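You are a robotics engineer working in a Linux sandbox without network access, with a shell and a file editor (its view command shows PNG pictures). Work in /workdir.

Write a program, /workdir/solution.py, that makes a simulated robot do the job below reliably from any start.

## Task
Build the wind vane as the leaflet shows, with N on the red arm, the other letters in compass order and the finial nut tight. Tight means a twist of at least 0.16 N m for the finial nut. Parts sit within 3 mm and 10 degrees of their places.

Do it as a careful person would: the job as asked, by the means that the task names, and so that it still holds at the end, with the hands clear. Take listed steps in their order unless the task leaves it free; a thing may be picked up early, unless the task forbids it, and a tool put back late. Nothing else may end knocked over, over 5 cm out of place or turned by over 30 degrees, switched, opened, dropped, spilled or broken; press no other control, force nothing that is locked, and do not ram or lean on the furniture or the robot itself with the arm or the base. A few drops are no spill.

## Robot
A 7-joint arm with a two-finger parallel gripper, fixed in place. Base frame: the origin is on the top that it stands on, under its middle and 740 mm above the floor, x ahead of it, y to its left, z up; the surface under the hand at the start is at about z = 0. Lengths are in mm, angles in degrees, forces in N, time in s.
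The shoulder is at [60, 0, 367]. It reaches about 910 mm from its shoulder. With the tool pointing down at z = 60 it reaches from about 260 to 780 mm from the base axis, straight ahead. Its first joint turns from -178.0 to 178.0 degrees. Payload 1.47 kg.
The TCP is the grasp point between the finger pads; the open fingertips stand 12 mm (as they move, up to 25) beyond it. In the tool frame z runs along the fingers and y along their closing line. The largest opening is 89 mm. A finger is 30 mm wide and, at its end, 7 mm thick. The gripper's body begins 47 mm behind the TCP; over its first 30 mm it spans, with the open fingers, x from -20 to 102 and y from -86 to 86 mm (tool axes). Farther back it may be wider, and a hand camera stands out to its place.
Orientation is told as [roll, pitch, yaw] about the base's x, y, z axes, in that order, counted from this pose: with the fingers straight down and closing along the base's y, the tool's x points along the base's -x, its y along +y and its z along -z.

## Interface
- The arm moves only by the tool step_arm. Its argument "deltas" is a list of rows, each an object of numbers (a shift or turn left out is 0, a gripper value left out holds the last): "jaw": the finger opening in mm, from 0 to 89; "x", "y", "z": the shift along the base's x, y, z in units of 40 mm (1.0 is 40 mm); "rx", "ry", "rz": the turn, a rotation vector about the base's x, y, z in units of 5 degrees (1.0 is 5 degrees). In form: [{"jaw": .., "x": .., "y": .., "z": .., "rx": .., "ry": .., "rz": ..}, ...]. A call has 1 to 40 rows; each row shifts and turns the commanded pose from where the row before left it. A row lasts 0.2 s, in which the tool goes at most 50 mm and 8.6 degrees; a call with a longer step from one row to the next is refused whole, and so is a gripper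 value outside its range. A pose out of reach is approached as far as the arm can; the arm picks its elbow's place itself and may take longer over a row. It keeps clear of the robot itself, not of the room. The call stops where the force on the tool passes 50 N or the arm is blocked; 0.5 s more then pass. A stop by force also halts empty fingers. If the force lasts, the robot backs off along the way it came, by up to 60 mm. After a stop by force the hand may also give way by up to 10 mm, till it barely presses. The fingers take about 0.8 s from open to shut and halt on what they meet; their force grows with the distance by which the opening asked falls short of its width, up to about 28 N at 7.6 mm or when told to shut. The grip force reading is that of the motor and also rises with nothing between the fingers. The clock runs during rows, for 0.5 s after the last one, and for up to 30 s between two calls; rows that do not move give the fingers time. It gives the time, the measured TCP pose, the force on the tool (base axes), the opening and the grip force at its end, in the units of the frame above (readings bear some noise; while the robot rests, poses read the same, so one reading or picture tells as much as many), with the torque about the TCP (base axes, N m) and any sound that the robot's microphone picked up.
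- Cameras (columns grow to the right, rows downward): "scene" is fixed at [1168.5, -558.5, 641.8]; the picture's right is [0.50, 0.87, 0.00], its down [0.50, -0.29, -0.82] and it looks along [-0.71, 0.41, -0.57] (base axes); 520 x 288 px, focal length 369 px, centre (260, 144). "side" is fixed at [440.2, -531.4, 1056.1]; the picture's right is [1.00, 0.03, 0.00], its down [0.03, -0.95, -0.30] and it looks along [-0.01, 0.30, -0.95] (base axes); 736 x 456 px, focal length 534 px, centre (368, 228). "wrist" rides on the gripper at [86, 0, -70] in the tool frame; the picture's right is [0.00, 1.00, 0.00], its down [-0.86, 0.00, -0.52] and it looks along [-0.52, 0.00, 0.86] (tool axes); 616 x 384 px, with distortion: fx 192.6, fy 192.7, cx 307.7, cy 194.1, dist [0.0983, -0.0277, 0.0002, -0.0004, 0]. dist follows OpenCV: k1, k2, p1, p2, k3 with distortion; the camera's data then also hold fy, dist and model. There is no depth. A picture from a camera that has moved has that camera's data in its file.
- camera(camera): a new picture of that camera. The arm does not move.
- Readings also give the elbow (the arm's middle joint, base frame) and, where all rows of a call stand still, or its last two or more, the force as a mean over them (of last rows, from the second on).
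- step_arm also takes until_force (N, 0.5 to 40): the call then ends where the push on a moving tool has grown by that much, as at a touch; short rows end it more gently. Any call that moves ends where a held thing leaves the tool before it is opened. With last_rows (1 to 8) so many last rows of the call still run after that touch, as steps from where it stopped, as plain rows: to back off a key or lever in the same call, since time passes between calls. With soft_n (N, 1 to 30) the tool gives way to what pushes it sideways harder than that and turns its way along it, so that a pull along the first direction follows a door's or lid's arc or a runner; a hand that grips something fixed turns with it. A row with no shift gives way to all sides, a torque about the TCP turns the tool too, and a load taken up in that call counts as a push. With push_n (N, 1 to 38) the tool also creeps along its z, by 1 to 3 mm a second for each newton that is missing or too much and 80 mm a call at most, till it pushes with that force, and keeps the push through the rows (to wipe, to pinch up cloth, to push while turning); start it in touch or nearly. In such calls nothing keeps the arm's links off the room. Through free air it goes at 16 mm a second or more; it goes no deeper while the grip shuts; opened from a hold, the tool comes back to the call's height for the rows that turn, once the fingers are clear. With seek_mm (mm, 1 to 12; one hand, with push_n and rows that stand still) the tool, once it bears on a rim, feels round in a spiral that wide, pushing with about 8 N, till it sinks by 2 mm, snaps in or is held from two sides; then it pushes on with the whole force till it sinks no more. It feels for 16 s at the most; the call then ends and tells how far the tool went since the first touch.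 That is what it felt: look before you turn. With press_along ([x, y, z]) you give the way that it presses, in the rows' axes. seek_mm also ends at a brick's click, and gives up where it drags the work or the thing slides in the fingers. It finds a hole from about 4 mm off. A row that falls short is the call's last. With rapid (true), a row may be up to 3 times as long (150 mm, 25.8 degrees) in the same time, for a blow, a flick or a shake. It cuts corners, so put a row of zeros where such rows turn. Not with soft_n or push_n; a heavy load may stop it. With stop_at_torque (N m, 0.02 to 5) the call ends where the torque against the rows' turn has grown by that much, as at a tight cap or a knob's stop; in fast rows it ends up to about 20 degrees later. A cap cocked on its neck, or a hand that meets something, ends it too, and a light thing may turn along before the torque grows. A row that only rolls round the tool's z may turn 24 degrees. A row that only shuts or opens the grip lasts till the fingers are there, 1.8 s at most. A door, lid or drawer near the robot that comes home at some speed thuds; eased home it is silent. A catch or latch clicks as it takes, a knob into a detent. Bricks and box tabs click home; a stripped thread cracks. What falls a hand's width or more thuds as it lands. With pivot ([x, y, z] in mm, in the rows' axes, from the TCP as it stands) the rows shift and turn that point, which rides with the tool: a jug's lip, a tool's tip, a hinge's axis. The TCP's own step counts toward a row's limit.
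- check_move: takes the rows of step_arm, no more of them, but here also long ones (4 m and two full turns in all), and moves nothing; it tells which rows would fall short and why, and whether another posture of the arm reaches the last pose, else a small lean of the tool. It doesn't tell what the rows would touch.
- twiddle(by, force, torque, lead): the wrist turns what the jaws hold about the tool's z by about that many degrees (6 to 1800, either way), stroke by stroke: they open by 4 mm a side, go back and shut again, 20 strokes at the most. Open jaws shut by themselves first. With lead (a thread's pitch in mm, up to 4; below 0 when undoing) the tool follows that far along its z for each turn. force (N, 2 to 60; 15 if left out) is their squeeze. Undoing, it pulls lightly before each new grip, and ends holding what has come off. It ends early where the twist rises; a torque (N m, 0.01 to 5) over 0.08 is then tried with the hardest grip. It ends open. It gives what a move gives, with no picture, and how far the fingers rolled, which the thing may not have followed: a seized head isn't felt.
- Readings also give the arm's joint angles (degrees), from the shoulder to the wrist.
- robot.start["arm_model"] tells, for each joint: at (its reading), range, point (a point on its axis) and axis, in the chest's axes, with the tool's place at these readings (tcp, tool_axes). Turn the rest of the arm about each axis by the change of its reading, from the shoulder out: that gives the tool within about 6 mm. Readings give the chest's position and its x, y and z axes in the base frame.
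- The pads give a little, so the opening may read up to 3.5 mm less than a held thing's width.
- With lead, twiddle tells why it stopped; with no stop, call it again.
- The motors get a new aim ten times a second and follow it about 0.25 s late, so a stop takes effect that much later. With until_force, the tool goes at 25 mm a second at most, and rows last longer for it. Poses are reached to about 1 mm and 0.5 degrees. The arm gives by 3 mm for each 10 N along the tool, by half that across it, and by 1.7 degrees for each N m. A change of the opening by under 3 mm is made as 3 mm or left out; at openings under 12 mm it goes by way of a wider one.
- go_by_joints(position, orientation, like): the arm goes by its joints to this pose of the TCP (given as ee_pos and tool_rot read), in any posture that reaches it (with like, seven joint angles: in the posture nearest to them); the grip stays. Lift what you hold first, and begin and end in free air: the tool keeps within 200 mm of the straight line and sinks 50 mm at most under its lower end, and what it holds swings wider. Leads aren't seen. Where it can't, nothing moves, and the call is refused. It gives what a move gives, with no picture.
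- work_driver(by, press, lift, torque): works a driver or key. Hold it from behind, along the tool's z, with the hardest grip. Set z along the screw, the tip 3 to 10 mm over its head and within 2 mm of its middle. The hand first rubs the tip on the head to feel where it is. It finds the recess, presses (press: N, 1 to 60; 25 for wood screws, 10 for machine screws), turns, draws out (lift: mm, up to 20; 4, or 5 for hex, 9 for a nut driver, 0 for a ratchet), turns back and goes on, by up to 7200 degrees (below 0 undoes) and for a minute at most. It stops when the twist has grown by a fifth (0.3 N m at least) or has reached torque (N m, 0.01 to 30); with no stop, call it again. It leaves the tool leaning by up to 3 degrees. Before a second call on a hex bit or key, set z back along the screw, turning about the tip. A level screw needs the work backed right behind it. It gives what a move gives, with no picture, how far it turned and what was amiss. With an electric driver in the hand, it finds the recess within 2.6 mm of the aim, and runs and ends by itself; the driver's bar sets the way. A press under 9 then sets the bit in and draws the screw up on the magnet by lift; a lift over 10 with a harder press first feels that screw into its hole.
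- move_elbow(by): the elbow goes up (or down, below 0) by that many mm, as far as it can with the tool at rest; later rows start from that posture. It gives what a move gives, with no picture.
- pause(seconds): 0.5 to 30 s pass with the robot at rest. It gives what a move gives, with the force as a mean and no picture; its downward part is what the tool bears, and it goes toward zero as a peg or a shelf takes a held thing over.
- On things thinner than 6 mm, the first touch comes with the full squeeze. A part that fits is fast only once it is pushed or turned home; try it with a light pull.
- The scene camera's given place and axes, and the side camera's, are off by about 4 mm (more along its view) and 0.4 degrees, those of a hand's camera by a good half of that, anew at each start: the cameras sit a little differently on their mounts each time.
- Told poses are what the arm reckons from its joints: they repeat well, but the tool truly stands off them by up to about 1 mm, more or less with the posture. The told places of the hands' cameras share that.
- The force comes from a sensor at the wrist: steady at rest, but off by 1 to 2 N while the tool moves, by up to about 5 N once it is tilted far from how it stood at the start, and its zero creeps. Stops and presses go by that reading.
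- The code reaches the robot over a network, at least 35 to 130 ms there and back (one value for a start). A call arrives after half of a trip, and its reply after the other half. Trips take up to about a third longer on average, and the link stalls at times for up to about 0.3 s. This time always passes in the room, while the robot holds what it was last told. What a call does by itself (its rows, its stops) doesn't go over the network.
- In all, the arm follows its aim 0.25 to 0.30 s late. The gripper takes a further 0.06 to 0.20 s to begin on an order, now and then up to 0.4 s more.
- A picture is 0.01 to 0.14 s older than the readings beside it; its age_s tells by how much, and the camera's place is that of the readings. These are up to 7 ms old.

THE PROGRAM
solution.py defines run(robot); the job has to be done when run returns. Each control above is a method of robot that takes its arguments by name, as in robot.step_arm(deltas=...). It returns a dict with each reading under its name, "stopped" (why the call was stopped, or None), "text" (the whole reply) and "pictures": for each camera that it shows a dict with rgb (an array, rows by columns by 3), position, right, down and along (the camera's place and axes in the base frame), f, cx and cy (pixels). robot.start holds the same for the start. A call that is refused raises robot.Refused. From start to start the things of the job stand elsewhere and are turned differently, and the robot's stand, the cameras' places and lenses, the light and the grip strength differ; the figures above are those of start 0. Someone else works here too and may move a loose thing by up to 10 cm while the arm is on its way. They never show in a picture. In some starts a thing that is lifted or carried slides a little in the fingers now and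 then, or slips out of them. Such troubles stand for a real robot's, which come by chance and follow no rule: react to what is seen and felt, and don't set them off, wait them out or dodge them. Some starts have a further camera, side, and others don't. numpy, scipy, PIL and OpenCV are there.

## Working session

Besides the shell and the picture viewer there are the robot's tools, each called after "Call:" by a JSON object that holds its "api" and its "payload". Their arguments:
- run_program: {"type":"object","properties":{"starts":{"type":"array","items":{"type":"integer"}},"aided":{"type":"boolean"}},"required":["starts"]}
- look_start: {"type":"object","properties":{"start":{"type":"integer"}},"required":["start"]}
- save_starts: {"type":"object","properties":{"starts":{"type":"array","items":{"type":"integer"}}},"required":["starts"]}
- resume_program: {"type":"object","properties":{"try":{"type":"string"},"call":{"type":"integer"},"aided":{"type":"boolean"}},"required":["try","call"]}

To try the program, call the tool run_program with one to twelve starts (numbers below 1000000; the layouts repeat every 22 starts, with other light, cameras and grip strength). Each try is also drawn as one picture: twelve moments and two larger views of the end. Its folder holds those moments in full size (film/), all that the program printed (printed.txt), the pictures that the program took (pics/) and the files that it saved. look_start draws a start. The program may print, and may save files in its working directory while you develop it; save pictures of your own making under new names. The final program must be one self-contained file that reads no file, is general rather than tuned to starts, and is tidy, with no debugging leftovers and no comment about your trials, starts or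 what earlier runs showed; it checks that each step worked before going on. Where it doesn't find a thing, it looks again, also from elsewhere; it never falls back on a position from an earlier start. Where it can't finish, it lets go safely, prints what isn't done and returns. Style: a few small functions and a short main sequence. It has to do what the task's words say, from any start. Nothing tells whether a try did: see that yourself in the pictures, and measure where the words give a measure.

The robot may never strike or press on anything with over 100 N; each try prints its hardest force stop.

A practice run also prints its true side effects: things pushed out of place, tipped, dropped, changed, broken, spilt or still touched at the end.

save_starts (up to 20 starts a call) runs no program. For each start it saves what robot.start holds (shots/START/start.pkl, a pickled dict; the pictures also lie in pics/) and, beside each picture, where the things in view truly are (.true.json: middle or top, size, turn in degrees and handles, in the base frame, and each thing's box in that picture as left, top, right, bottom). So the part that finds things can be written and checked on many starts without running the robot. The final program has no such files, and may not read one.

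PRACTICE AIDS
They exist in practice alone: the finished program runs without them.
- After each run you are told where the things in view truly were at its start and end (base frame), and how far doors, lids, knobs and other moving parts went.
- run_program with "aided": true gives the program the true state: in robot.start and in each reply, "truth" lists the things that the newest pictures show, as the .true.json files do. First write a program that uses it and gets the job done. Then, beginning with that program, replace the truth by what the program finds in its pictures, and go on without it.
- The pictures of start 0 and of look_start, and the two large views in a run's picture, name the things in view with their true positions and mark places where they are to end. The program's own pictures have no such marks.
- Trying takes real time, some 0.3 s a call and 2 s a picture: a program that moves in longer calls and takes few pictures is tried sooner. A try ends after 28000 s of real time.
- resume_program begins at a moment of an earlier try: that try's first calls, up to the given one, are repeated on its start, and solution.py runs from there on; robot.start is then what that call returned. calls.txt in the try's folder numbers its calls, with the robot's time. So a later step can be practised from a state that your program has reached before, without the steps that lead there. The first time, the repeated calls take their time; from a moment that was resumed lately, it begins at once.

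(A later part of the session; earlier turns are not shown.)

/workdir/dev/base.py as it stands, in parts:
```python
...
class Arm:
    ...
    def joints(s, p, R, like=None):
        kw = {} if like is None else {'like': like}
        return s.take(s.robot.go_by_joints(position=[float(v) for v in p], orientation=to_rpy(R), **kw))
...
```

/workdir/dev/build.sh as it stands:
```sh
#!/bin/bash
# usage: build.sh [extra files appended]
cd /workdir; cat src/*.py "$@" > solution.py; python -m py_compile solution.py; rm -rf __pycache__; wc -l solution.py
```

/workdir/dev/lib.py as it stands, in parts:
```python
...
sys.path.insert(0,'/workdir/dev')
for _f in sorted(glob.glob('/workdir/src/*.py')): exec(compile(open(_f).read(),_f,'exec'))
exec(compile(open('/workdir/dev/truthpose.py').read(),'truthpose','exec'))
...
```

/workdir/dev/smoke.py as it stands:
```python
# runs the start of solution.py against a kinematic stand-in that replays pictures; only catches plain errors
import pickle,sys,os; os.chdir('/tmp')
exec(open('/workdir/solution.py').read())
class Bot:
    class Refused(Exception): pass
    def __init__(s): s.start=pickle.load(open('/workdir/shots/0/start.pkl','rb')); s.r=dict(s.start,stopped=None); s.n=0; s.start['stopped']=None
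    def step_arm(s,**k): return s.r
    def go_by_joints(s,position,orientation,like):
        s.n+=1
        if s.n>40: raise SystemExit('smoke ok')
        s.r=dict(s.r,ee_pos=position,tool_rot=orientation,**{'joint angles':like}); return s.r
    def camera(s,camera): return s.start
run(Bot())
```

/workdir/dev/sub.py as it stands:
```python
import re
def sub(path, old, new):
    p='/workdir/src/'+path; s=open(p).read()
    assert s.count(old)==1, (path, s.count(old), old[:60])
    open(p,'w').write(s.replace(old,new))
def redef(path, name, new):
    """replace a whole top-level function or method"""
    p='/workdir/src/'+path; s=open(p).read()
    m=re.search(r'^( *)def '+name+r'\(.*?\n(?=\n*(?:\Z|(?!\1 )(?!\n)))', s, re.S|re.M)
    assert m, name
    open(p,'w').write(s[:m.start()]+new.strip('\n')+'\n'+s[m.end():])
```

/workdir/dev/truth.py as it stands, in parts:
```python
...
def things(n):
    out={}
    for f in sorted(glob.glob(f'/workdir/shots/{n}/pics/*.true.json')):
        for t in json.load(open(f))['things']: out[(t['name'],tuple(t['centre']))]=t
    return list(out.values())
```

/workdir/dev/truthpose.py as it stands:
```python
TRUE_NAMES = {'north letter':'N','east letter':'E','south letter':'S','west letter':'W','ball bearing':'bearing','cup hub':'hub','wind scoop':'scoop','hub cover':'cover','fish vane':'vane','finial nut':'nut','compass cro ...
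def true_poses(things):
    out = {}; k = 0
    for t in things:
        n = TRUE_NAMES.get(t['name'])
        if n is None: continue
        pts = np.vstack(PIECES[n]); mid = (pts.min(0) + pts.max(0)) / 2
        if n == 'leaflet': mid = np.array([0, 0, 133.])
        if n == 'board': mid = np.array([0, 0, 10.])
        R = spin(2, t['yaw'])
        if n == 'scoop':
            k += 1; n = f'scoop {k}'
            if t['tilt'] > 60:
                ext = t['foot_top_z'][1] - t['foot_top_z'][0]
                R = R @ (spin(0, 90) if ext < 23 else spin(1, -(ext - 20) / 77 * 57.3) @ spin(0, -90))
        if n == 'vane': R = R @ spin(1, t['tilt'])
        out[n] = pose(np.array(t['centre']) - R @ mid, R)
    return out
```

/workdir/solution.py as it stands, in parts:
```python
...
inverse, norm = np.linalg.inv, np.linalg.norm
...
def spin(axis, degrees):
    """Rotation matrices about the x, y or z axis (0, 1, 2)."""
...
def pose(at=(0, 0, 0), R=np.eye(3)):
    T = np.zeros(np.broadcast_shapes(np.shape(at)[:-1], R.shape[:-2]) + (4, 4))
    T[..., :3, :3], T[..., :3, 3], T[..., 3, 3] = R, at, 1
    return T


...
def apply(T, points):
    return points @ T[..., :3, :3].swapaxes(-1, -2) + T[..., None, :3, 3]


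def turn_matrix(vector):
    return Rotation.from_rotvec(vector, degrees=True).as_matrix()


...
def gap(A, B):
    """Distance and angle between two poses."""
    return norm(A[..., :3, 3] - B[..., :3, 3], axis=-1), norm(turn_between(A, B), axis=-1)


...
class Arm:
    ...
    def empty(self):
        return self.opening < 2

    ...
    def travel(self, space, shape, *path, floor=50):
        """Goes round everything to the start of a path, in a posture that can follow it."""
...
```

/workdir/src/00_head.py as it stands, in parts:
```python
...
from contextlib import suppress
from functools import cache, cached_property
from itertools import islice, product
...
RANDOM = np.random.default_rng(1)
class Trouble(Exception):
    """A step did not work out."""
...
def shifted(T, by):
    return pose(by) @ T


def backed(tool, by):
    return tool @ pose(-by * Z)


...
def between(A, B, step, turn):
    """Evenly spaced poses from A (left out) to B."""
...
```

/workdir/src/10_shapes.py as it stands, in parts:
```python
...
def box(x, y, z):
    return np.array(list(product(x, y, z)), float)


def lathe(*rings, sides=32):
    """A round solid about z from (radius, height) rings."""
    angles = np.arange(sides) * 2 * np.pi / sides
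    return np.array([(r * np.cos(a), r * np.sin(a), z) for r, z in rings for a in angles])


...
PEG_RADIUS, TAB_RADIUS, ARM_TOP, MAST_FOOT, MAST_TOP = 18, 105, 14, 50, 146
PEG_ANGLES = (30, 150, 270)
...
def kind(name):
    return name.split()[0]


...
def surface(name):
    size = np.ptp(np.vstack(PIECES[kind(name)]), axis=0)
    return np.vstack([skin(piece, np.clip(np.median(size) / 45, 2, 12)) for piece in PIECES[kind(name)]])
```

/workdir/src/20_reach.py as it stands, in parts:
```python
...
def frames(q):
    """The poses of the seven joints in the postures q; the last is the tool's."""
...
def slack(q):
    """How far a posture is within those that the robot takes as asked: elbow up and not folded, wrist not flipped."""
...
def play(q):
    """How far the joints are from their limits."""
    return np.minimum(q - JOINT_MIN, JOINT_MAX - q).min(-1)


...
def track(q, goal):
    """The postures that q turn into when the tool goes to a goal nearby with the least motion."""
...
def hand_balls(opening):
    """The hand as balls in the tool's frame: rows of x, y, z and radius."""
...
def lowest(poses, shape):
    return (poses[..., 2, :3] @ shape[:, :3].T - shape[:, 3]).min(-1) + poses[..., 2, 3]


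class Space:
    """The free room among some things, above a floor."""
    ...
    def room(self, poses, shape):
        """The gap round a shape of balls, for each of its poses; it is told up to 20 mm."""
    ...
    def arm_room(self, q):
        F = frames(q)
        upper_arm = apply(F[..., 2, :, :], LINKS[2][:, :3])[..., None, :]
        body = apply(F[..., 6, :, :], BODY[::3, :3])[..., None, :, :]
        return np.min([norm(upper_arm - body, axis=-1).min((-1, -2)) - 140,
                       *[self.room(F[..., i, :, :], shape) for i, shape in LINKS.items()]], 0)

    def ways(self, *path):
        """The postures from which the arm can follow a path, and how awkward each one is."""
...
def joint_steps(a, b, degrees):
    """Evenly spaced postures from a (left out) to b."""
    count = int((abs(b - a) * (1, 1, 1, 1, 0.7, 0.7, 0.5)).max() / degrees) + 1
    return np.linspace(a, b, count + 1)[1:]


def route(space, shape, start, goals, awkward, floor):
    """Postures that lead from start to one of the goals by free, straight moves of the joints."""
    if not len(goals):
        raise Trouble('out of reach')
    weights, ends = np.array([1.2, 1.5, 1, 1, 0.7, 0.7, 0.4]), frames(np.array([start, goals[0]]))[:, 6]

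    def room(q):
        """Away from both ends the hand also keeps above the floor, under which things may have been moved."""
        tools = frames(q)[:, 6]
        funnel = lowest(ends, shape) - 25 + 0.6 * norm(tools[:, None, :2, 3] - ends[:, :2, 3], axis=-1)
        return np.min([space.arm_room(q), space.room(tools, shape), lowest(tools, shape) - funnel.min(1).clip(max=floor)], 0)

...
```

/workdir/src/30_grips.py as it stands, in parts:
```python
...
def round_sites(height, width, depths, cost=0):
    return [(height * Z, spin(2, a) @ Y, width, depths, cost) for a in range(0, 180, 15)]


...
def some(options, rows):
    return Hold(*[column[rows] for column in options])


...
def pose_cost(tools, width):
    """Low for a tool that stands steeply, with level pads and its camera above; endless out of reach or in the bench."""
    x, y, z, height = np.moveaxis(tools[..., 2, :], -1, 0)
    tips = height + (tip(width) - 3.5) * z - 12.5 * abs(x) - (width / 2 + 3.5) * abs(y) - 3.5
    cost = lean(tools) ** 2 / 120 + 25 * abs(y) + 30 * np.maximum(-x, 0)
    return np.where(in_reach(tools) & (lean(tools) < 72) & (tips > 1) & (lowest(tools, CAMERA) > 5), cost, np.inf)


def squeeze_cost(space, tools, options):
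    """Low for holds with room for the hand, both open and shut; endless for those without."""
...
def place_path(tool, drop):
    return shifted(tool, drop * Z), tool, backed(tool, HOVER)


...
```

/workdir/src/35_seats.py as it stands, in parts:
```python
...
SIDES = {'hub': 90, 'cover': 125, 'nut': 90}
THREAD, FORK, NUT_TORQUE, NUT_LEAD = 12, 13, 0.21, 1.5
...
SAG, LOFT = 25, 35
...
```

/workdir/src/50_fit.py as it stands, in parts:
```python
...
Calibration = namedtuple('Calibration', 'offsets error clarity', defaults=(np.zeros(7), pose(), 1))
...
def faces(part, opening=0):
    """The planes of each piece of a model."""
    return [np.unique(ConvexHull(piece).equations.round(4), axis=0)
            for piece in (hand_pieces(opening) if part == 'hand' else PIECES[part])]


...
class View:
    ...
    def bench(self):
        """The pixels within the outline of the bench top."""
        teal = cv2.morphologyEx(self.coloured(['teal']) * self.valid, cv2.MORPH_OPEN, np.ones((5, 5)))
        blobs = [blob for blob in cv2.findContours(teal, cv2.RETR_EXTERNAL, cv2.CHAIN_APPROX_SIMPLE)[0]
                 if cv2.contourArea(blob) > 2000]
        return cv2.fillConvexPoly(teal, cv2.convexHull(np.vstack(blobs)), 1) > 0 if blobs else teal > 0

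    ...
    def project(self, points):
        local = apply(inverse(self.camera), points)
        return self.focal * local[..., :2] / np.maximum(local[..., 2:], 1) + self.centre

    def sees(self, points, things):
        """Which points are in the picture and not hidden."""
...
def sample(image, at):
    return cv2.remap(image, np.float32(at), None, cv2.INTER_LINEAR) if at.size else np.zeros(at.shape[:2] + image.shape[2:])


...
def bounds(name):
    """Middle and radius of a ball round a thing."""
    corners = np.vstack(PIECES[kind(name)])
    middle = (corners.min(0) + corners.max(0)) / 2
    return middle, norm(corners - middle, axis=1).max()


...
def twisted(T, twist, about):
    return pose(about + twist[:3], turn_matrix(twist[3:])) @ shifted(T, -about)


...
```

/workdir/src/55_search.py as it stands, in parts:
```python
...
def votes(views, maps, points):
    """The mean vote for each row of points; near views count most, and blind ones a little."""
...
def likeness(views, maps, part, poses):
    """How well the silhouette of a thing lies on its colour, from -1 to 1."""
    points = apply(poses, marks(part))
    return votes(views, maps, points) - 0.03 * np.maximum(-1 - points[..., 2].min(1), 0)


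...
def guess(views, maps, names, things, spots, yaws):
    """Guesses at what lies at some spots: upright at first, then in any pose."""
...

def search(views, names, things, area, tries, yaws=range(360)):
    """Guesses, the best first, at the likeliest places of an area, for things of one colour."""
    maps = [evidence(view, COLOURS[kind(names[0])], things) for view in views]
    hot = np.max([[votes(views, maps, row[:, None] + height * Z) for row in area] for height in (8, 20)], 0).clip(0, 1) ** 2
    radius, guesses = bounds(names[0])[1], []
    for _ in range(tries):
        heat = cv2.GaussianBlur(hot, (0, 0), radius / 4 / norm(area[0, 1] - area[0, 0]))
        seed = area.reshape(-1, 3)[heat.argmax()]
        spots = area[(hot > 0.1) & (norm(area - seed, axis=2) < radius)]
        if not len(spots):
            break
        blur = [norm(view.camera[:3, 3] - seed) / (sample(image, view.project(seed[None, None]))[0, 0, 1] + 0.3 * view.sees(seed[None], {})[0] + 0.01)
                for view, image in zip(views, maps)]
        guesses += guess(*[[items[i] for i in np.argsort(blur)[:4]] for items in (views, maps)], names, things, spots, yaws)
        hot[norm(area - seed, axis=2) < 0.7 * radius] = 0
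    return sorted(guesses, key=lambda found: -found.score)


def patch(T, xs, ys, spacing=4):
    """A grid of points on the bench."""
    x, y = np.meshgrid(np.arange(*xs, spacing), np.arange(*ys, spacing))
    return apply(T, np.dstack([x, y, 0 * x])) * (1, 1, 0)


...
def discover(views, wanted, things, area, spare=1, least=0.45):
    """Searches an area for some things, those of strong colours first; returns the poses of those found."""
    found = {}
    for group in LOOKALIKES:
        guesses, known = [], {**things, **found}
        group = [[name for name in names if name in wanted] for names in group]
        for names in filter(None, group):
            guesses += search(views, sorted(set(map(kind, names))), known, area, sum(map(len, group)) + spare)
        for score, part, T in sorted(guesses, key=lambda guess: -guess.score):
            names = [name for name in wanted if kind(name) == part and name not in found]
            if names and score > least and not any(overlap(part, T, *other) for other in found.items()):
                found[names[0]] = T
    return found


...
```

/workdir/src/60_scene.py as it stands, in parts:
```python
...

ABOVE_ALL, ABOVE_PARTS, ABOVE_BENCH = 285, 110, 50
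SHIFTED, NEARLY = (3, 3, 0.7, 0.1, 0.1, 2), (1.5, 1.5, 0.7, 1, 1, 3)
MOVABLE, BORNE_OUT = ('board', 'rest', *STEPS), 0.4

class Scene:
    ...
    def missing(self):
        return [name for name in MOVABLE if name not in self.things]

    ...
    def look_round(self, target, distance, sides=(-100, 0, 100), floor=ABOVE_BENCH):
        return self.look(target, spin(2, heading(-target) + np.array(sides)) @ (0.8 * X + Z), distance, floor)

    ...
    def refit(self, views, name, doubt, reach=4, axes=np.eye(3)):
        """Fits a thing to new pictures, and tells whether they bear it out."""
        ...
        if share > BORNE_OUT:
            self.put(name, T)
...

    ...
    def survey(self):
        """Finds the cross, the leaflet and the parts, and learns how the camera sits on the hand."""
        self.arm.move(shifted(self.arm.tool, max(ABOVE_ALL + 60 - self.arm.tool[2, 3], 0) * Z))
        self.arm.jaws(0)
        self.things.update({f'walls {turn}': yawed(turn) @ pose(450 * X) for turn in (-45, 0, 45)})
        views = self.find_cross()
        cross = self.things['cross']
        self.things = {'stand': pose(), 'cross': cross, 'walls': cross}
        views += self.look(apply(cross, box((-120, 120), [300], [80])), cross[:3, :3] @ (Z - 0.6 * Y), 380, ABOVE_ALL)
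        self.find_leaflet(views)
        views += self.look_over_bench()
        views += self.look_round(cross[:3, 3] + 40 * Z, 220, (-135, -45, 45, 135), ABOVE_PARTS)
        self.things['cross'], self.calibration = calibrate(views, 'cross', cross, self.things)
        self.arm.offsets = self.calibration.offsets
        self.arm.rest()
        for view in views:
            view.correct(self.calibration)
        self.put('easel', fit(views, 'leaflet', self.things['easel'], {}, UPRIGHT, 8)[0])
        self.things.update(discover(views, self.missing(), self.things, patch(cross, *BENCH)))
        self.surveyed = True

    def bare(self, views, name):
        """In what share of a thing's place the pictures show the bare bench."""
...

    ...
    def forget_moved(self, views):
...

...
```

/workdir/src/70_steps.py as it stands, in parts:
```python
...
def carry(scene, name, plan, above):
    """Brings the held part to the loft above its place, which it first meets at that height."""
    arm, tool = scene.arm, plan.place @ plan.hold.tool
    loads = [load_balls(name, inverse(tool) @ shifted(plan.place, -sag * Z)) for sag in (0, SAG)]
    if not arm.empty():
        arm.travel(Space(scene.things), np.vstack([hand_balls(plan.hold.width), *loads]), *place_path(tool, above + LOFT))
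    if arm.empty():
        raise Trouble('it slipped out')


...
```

```bash
cd /workdir; awk 'length>120{print FILENAME":"FNR": "length}' src/*.py | wc -l; grep -nE '^.{121,}$' src/*.py; python -c "import pyflakes" 2>&1; python -c "import pycodestyle" 2>&1
```

```text
30
src/10_shapes.py:46:CUP = lathe((17.9, -1.5), *[(17.9 * np.cos(a), 17.9 * np.sin(a)) for a in np.radians([0, 15, 30, 45, 60, 75, 88])], sides=24)
src/20_reach.py:180:        return np.min([space.arm_room(q), space.room(tools, shape), lowest(tools, shape) - funnel.min(1).clip(max=floor)], 0)
src/30_grips.py:25:    'hub': round_sites(5.2, 54, (3.5,)) + [(R @ (PEG_RADIUS, 0, 14), R @ Y, 6, (4, 2.5), 70) for R in spin(2, PEG_ANGLES)],
src/30_grips.py:30:    'vane': [(12 * Z, Y, 20, (8, 4), 0), (17.5 * Z, Y, 20, (4,), 25), (11 * Z, Z, 22, (6, 4), 20), (20 * Z, X, 20, (3.5,), 50)],
src/30_grips.py:71:    """Low for a tool that stands steeply, with level pads and its camera above; endless out of reach or in the bench."""
src/30_grips.py:124:    options = options._replace(cost=options.cost + pose_cost(tools, options.width) + squeeze_cost(space, tools, options))
src/30_grips.py:133:    cost = options.cost[:, None] + extra + np.array([pose_cost(place @ options.tool, options.width) for place in places]).T
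src/35_seats.py:97:    """Plans that set a part down within easy reach: so many that right it, that lay it on its side, that leave it as it lies."""
src/35_seats.py:102:    on_side = [(spin(0, SIDES[name]) @ spin(2, a), 0, 0) for a in range(0, 360, 60) if name in SIDES and lying[2, 2] < -0.65]
src/50_fit.py:12:    finger = [box((-17, 17), (side, side + 8), (end - 45, end + 1)), box((-13, 13), (side + 2, side + 15), (end - 45, end - 9)),
src/50_fit.py:13:              np.vstack([box((-20, 20), (side + 2, side + 20), [end - 26]), box((-20, 20), (8, 0.7 * side + 62), [-60])])]
src/50_fit.py:140:        slope = np.stack([sample(image, at[:, None] + steps[:, None] * across[:, None]) for image in self.slopes], -1) / 32
src/50_fit.py:153:    return cv2.remap(image, np.float32(at), None, cv2.INTER_LINEAR) if at.size else np.zeros(at.shape[:2] + image.shape[2:])
src/50_fit.py:209:        T, calibration = twisted(start, twist[:6], about), Calibration(twist[12:], pose(twist[6:9], turn_matrix(twist[9:12])))
src/55_search.py:98:    lying = pose(-stable[:, 3:] * Z, np.array([Rotation.align_vectors([-Z], [down])[0].as_matrix() for down in stable[:, :3]]))
src/55_search.py:149:    hot = np.max([[votes(views, maps, row[:, None] + height * Z) for row in area] for height in (8, 20)], 0).clip(0, 1) ** 2
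src/55_search.py:157:        blur = [norm(view.camera[:3, 3] - seed) / (sample(image, view.project(seed[None, None]))[0, 0, 1] + 0.3 * view.sees(seed[None], {})[0] + 0.01)
src/55_search.py:159:        guesses += guess(*[[items[i] for i in np.argsort(blur)[:4]] for items in (views, maps)], names, things, spots, yaws)
src/55_search.py:191:    inside = [(apply(inverse(U) @ T, surface(name)) @ planes[:, :3].T + planes[:, 3]).max(1) < 1 for planes in faces(kind(other))]
src/60_scene.py:154:            self.things.update(discover(views, self.missing(), self.things, patch(pose(near), *[(-220, 220)] * 2), 1, 0.6))
src/60_scene.py:208:        """Finds how far a part has turned on the mast, by its edges and by the colour of the riders that turn with it."""
src/60_scene.py:214:            return sum((likeness(views, maps, kind(rider), turned @ inverse(T) @ self.things[rider]) for rider in riders),
src/60_scene.py:223:        """Fits what is to carry the held part, which is at pose T, to one picture; a level one tells little of depth."""
src/60_scene.py:227:        moved = not self.refit([view], 'cross', (3 * along, *SHIFTED[1:]), 4, axes) and self.bare([view], 'cross') > 0.25
src/60_scene.py:263:        self.forget_moved(self.look_round(self.things['cross'][:3, 3] + 60 * Z, 260, (-135, -45, 45, 135), 2 * ABOVE_PARTS))
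src/70_steps.py:42:        arm.travel(Space(scene.things), np.vstack([hand_balls(plan.hold.width), *loads]), *place_path(tool, above + LOFT))
src/70_steps.py:103:    """A picture tells poorly how far a part has slid down, so it is set on a rim. Returns its pose in the tool's frame."""
src/70_steps.py:145:    """Brings the held part just above its place, by one picture of both. Returns the place and the tool's pose there."""
src/70_steps.py:163:    """Lowers the held part to its place, which it returns. Where it stays on the rim, it is tried a little aside and looked at anew."""
src/70_steps.py:214:    costs = [min(space.ways(*path)[1], default=np.inf) + 0.1 * gap(path[0], scene.arm.tool)[1] + pose_cost(path[-1], FORK)
Traceback (most recent call last):
  File "<string>", line 1, in <module>
    import pyflakes
ModuleNotFoundError: No module named 'pyflakes'
Traceback (most recent call last):
  File "<string>", line 1, in <module>
    import pycodestyle
ModuleNotFoundError: No module named 'pycodestyle'
```

```bash
cd /workdir; cp -r src /tmp/src_before_tidy; cat > /tmp/e2.py <<'EOF'
exec(open('/workdir/dev/sub.py').read())
sub('10_shapes.py', """CUP = lathe((17.9, -1.5), *[(17.9 * np.cos(a), 17.9 * np.sin(a)) for a in np.radians([0, 15, 30, 45, 60, 75, 88])], sides=24)
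""", """CUP_ARC = [(17.9 * np.cos(a), 17.9 * np.sin(a)) for a in np.radians([0, 15, 30, 45, 60, 75, 88])]
CUP = lathe((17.9, -1.5), *CUP_ARC, sides=24)
""")
sub('20_reach.py', """        return np.min([space.arm_room(q), space.room(tools, shape), lowest(tools, shape) - funnel.min(1).clip(max=floor)], 0)
""", """        headroom = lowest(tools, shape) - funnel.min(1).clip(max=floor)
        return np.min([space.arm_room(q), space.room(tools, shape), headroom], 0)
""")
sub('30_grips.py', """    'hub': round_sites(5.2, 54, (3.5,)) + [(R @ (PEG_RADIUS, 0, 14), R @ Y, 6, (4, 2.5), 70) for R in spin(2, PEG_ANGLES)],
""", """    'hub': [*round_sites(5.2, 54, (3.5,)),
            *[(R @ (PEG_RADIUS, 0, 14), R @ Y, 6, (4, 2.5), 70) for R in spin(2, PEG_ANGLES)]],
""")
sub('30_grips.py', """(11 * Z, Z, 22, (6, 4), 20), (20 * Z, X, 20, (3.5,), 50)],""", """(11 * Z, Z, 22, (6, 4), 20),
             (20 * Z, X, 20, (3.5,), 50)],""")
sub('30_grips.py', """Low for a tool that stands steeply, with level pads and its camera above; endless out of reach or in the bench.""",
 """Low for a steep tool with level pads and its camera above; endless out of reach or in the bench.""")
sub('30_grips.py', """    options = options._replace(cost=options.cost + pose_cost(tools, options.width) + squeeze_cost(space, tools, options))
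    return some(options, np.isfinite(options.cost))
""", """    cost = options.cost + pose_cost(tools, options.width) + squeeze_cost(space, tools, options)
    return some(options._replace(cost=cost), np.isfinite(cost))
""")
sub('30_grips.py', """    cost = options.cost[:, None] + extra + np.array([pose_cost(place @ options.tool, options.width) for place in places]).T
""", """    cost = np.array([options.cost + pose_cost(place @ options.tool, options.width) for place in places]).T + extra
""")
sub('35_seats.py', """Plans that set a part down within easy reach: so many that right it, that lay it on its side, that leave it as it lies.""",
 """Plans that set a part down within easy reach, so many of each sort: righted, on its side, and as it lies.""")
sub('35_seats.py', """    on_side = [(spin(0, SIDES[name]) @ spin(2, a), 0, 0) for a in range(0, 360, 60) if name in SIDES and lying[2, 2] < -0.65]
""", """    upturned = name in SIDES and lying[2, 2] < -0.65
    on_side = [(spin(0, SIDES[name]) @ spin(2, a), 0, 0) for a in range(0, 360, 60) if upturned]
""")
sub('50_fit.py', """    finger = [box((-17, 17), (side, side + 8), (end - 45, end + 1)), box((-13, 13), (side + 2, side + 15), (end - 45, end - 9)),
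              np.vstack([box((-20, 20), (side + 2, side + 20), [end - 26]), box((-20, 20), (8, 0.7 * side + 62), [-60])])]
""", """    finger = [box((-17, 17), (side, side + 8), (end - 45, end + 1)),
              box((-13, 13), (side + 2, side + 15), (end - 45, end - 9)),
              np.vstack([box((-20, 20), (side + 2, side + 20), [end - 26]),
                         box((-20, 20), (8, 0.7 * side + 62), [-60])])]
""")
sub('50_fit.py', """        slope = np.stack([sample(image, at[:, None] + steps[:, None] * across[:, None]) for image in self.slopes], -1) / 32
""", """        probes = at[:, None] + steps[:, None] * across[:, None]
        slope = np.stack([sample(image, probes) for image in self.slopes], -1) / 32
""")
sub('50_fit.py', """    return cv2.remap(image, np.float32(at), None, cv2.INTER_LINEAR) if at.size else np.zeros(at.shape[:2] + image.shape[2:])
""", """    if not at.size:
        return np.zeros(at.shape[:2] + image.shape[2:])
    return cv2.remap(image, np.float32(at), None, cv2.INTER_LINEAR)
""")
sub('50_fit.py', """        T, calibration = twisted(start, twist[:6], about), Calibration(twist[12:], pose(twist[6:9], turn_matrix(twist[9:12])))
""", """        T = twisted(start, twist[:6], about)
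        calibration = Calibration(twist[12:], pose(twist[6:9], turn_matrix(twist[9:12])))
""")
sub('55_search.py', """    lying = pose(-stable[:, 3:] * Z, np.array([Rotation.align_vectors([-Z], [down])[0].as_matrix() for down in stable[:, :3]]))
""", """    turns = [Rotation.align_vectors([-Z], [down])[0].as_matrix() for down in stable[:, :3]]
    lying = pose(-stable[:, 3:] * Z, np.array(turns))
""")
sub('55_search.py', """    hot = np.max([[votes(views, maps, row[:, None] + height * Z) for row in area] for height in (8, 20)], 0).clip(0, 1) ** 2
    radius, guesses = bounds(names[0])[1], []
""", """    layers = [[votes(views, maps, row[:, None] + height * Z) for row in area] for height in (8, 20)]
    hot, radius, guesses = np.max(layers, 0).clip(0, 1) ** 2, bounds(names[0])[1], []
""")
sub('55_search.py', """        blur = [norm(view.camera[:3, 3] - seed) / (sample(image, view.project(seed[None, None]))[0, 0, 1] + 0.3 * view.sees(seed[None], {})[0] + 0.01)
                for view, image in zip(views, maps)]
        guesses += guess(*[[items[i] for i in np.argsort(blur)[:4]] for items in (views, maps)], names, things, spots, yaws)
""", """        guesses += guess(*clearest(views, maps, seed), names, things, spots, yaws)
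""")
sub('55_search.py', """def search(views, names""", '''def clearest(views, maps, spot):
    """The four views that show a spot best, and their maps."""
    def blur(view, image):
        telling = sample(image, view.project(spot[None, None]))[0, 0, 1] + 0.3 * view.sees(spot[None], {})[0]
        return norm(view.camera[:3, 3] - spot) / (telling + 0.01)

    return zip(*sorted(zip(views, maps), key=lambda pair: blur(*pair))[:4])


def search(views, names''')
sub('55_search.py', """    inside = [(apply(inverse(U) @ T, surface(name)) @ planes[:, :3].T + planes[:, 3]).max(1) < 1 for planes in faces(kind(other))]
""", """    points = apply(inverse(U) @ T, surface(name))
    inside = [(points @ planes[:, :3].T + planes[:, 3]).max(1) < 1 for planes in faces(kind(other))]
""")
sub('55_search.py', "key=lambda guess: -guess.score):", "key=lambda candidate: -candidate.score):")
sub('60_scene.py', """            self.things.update(discover(views, self.missing(), self.things, patch(pose(near), *[(-220, 220)] * 2), 1, 0.6))
""", """            area = patch(pose(near), (-220, 220), (-220, 220))
            self.things.update(discover(views, self.missing(), self.things, area, 1, 0.6))
""")
sub('60_scene.py', "Finds how far a part has turned on the mast, by its edges and by the colour of the riders that turn with it.",
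 "Finds how far a part has turned on the mast, by its edges and by the colour of what rides on it.")
sub('60_scene.py', """            return sum((likeness(views, maps, kind(rider), turned @ inverse(T) @ self.things[rider]) for rider in riders),
                       np.zeros(len(turned)))
""", """            scores = [likeness(views, maps, kind(rider), turned @ inverse(T) @ self.things[rider]) for rider in riders]
            return sum(scores, np.zeros(len(turned)))
""")
sub('60_scene.py', "Fits what is to carry the held part, which is at pose T, to one picture; a level one tells little of depth.",
 "Fits what is to carry the held part (at pose T) to one picture; a level one tells little of depth.")
sub('60_scene.py', """        moved = not self.refit([view], 'cross', (3 * along, *SHIFTED[1:]), 4, axes) and self.bare([view], 'cross') > 0.25
""", """        borne_out = self.refit([view], 'cross', (3 * along, *SHIFTED[1:]), 4, axes)
        moved = not borne_out and self.bare([view], 'cross') > 0.25
""")
sub('60_scene.py', """        self.forget_moved(self.look_round(self.things['cross'][:3, 3] + 60 * Z, 260, (-135, -45, 45, 135), 2 * ABOVE_PARTS))
""", """        self.forget_moved(self.look_round(self.things['cross'][:3, 3] + 60 * Z, 260, ALL_SIDES, 2 * ABOVE_PARTS))
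""")
sub('60_scene.py', "220, (-135, -45, 45, 135), ABOVE_PARTS)", "220, ALL_SIDES, ABOVE_PARTS)")
sub('60_scene.py', """ABOVE_ALL, ABOVE_PARTS, ABOVE_BENCH = 285, 110, 50
""", """ABOVE_ALL, ABOVE_PARTS, ABOVE_BENCH = 285, 110, 50
ALL_SIDES = (-135, -45, 45, 135)
""")
sub('70_steps.py', """    if not arm.empty():
        arm.travel(Space(scene.things), np.vstack([hand_balls(plan.hold.width), *loads]), *place_path(tool, above + LOFT))
""", """    shape = np.vstack([hand_balls(plan.hold.width), *loads])
    if not arm.empty():
        arm.travel(Space(scene.things), shape, *place_path(tool, above + LOFT))
""")
sub('70_steps.py', "A picture tells poorly how far a part has slid down, so it is set on a rim. Returns its pose in the tool's frame.",
 "Feels how far the held part has slid down, by setting it on a rim. Returns its pose in the tool's frame.")
sub('70_steps.py', "Brings the held part just above its place, by one picture of both. Returns the place and the tool's pose there.",
 "Brings the held part just above its place, by one picture of both. Returns the place and the tool's goal.")
sub('70_steps.py', "Lowers the held part to its place, which it returns. Where it stays on the rim, it is tried a little aside and looked at anew.",
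 "Lowers the held part to its place, which it returns. If it stays on the rim, it is tried a little aside.")
sub('70_steps.py', """    costs = [min(space.ways(*path)[1], default=np.inf) + 0.1 * gap(path[0], scene.arm.tool)[1] + pose_cost(path[-1], FORK)
             for path in paths]
""", """    costs = [min(space.ways(*path)[1], default=np.inf) + 0.1 * gap(path[0], scene.arm.tool)[1]
             + pose_cost(path[-1], FORK) for path in paths]
""")
import glob,re
files=sorted(glob.glob('/workdir/src/*.py'))
for i,f in enumerate(files):
    s=open(f).read().strip('\n')
    open(f,'w').write(('' if i==0 else '\n\n')+s+'\n')
EOF
python /tmp/e2.py; grep -nE '^.{121,}$' src/*.py; dev/build.sh; grep -n -B3 '^# -----' solution.py | grep -c '^[0-9]*-$'; python - <<'EOF'
import ast,re
src=open('/workdir/solution.py').read()
t=ast.parse(src)
names=[]
for n in t.body:
    if isinstance(n,(ast.FunctionDef,ast.ClassDef)):
        names.append(n.name)
        if isinstance(n,ast.ClassDef): names+=[m.name for m in n.body if isinstance(m,ast.FunctionDef)]
    elif isinstance(n,ast.Assign):
        names+=[x.id for tg in n.targets for x in ast.walk(tg) if isinstance(x,ast.Name)]
    elif isinstance(n,(ast.Import,ast.ImportFrom)): names+=[a.asname or a.name for a in n.names]
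print('unused:',[n for n in names if len(re.findall(r'\b'+n+r'\b',src))<2])
fs=[(n.end_lineno-n.lineno+1,n.name) for n in ast.walk(t) if isinstance(n,ast.FunctionDef)]
print(len(fs),sorted(fs)[-10:])
print('three blank lines:',len(re.findall(r'\n\n\n\n',src)))
EOF
```

```text
1821 solution.py
22
unused: ['run']
177 [(20, 'survey'), (21, 'climb'), (21, 'lower'), (22, 'advance'), (22, 'inspect'), (25, 'plans'), (25, 'seen_in_hand'), (25, 'viewpoints'), (26, 'postures'), (49, 'route')]
three blank lines: 0
```

```bash
cd /workdir; cat > /tmp/e3.py <<'EOF'
exec(open('/workdir/dev/sub.py').read())
s=open('/workdir/src/20_reach.py').read()
s=s[:s.index('def route(')]+'''def effort(a, b):
    return norm((a - b) * (1.2, 1.5, 1, 1, 0.7, 0.7, 0.4), axis=-1)


def waypoints(ends):
    """Postures that a route may lead through, from the first end to any other: above them, behind them, at random."""
    layers = [ends]
    for _ in range(5):
        layers.append(track(layers[-1], shifted(frames(layers[-1])[:, 6], 45 * Z)))
    mixed = layers[3][0] + RANDOM.random((200, 1)) * (RANDOM.choice(layers[3][1:], 200) - layers[3][0])
    return np.vstack([*layers[1:], track(ends, backed(frames(ends)[:, 6], 45)), RANDOM.normal(mixed, 20),
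                      RANDOM.normal(ends[0], 10, (60, 7)), RANDOM.normal(RANDOM.choice(ends[1:], 60), 10)])


def shortest_way(nodes, awkward, free):
    """The best way from the first node to one of the goals that follow it; its moves are checked as they come up."""
    lengths, checked = effort(nodes[:, None], nodes) + 20 + 15 * np.maximum(-slack(nodes), 0), set()
    for _ in range(300):
        far, before = dijkstra(lengths, indices=0, return_predecessors=True)
        path = [1 + np.argmin(far[1:1 + len(awkward)] + awkward)]
        if np.isinf(far[path[0]]):
            break
        while path[0]:
            path.insert(0, before[path[0]])
        moves = set(zip(path, path[1:])) - checked
        if not moves:
            return path
        checked |= moves
        for a, b in moves:
            lengths[a, b] *= 1 + max(-slack(joint_steps(nodes[a], nodes[b], 10)).min(), 0) / 10
            if not free(a, b):
                lengths[a, b] = 0
                lengths[a] *= 1.1
                lengths[:, b] *= 1.1


def route(space, shape, start, goals, awkward, floor):
    """Postures that lead from start to one of the goals by free, straight moves of the joints."""
    def room(q):
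        """Away from both ends the hand also keeps above the floor, under which things may have been moved."""
        tools = frames(q)[:, 6]
        funnel = lowest(ends, shape) - 25 + 0.6 * norm(tools[:, None, :2, 3] - ends[:, :2, 3], axis=-1)
        headroom = lowest(tools, shape) - funnel.min(1).clip(max=floor)
        return np.min([space.arm_room(q), space.room(tools, shape), headroom], 0)

    def free(widening, a, b):
        """A move may begin or end in a narrow place, but has to keep clear in between."""
        steps = joint_steps(nodes[a], nodes[b], 1.2)
        gone = widening * np.arange(len(steps))
        needed = np.minimum(margin[a] + gone, margin[b] + gone[::-1]).clip(max=12)
        return all((room(steps[::stride]) > needed[::stride]).all() for stride in (-6, 1))

    if not len(goals):
        raise Trouble('out of reach')
    ends, near = frames(np.array([start, goals[0]]))[:, 6], np.argsort(effort(goals, start) + awkward)[:36:3]
    vias = waypoints(np.vstack([start, goals[near]]))
    nodes = np.vstack([start, goals[near], vias[(play(vias) > -3) & (room(vias) > 16)]])
    margin = room(nodes) - 2
    for widening in (0.6, 0):
        if path := shortest_way(nodes, awkward[near], partial(free, widening)):
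            return nodes[path]
    raise Trouble('no free way for the arm')
'''
open('/workdir/src/20_reach.py','w').write(s)
sub('00_head.py','from functools import cache, cached_property','from functools import cache, cached_property, partial')
EOF
python /tmp/e3.py; grep -nE '^.{121,}$' src/*.py; cat dev/routes.py | head -30; cat dev/lib.py
```

```text
exec(open('/workdir/dev/offline.py').read())
P=pickle.load(open(f'/workdir/dev/routes{sys.argv[1]}.pkl','rb')); T=[];H=[];S=[];bad=[]
for tag,th,shape,q,G,ga in P:
    sp=Space(th); t=time.time()
    try:
        n=route(sp,shape,q,G,ga,50); h=np.vstack([joint_steps(a,b,45) for a,b in zip(n,n[1:])]); H.append(len(h)); S.append(slack(h).min())
    except Trouble: bad.append(tag)
    T.append(time.time()-t)
print(len(P),'time mean %.2f max %.1f'%(np.mean(T),max(T)),'hops mean %.2f max %d'%(np.mean(H),max(H)),'slack<-3: %d  <-15: %d'%((np.array(S)<-3).sum(),(np.array(S)<-15).sum()),bad)
import sys,glob,pickle,time,json
sys.path.insert(0,'/workdir/dev')
for _f in sorted(glob.glob('/workdir/src/*.py')): exec(compile(open(_f).read(),_f,'exec'))
exec(compile(open('/workdir/dev/truthpose.py').read(),'truthpose','exec'))
from truth import things as saved_things
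np.set_printoptions(precision=2,suppress=True,linewidth=200)
def save(p,im): cv2.imwrite(p,np.ascontiguousarray(im[:,:,::-1]))
```

```bash
cd /workdir; export OMP_NUM_THREADS=1; (timeout 500 python dev/routes.py 0 2>&1 | tail -2 | cut -c1-400) & (timeout 500 python dev/disc.py 040_start104 040_start110 2>&1 | tail -8 | cut -c1-500); wait; dev/build.sh dev/truthpose.py dev/wrap.py; python dev/smoke.py | tail -3; ls runs | tail -15; df -h /workdir | tail -1
```

```text
040_start104 33s boa 0.87 res 0.76 N 0.90 E 0.95 W 0.96 S 0.96 bea 1.03 hub 0.82 sco 0.84 sco 0.79 sco 0.67 cov 0.98 van 0.86 nut 0.97 | false scoop 0.46 scoop 0.42
040_start110 34s boa 0.94 res 0.89 N 0.91 E 1.01 W 1.01 S 0.96 bea 0.91 hub 0.87 sco 0.90 sco 0.87 sco 0.84 cov 1.01 van 0.86 nut 0.92 | false cover 0.55 cover 0.52
435 time mean 0.53 max 12.3 hops mean 3.41 max 8 slack<-3: 13  <-15: 0 ['4 scoop 1 back']
1969 solution.py
039_start93
039_start97
039_start99
040_start104
040_start105
040_start106
040_start107
040_start108
040_start109
040_start110
040_start111
040_start112
040_start113
040_start114
040_start121
/dev/vda        252G  3.4G   78G   5% /smoke ok
```

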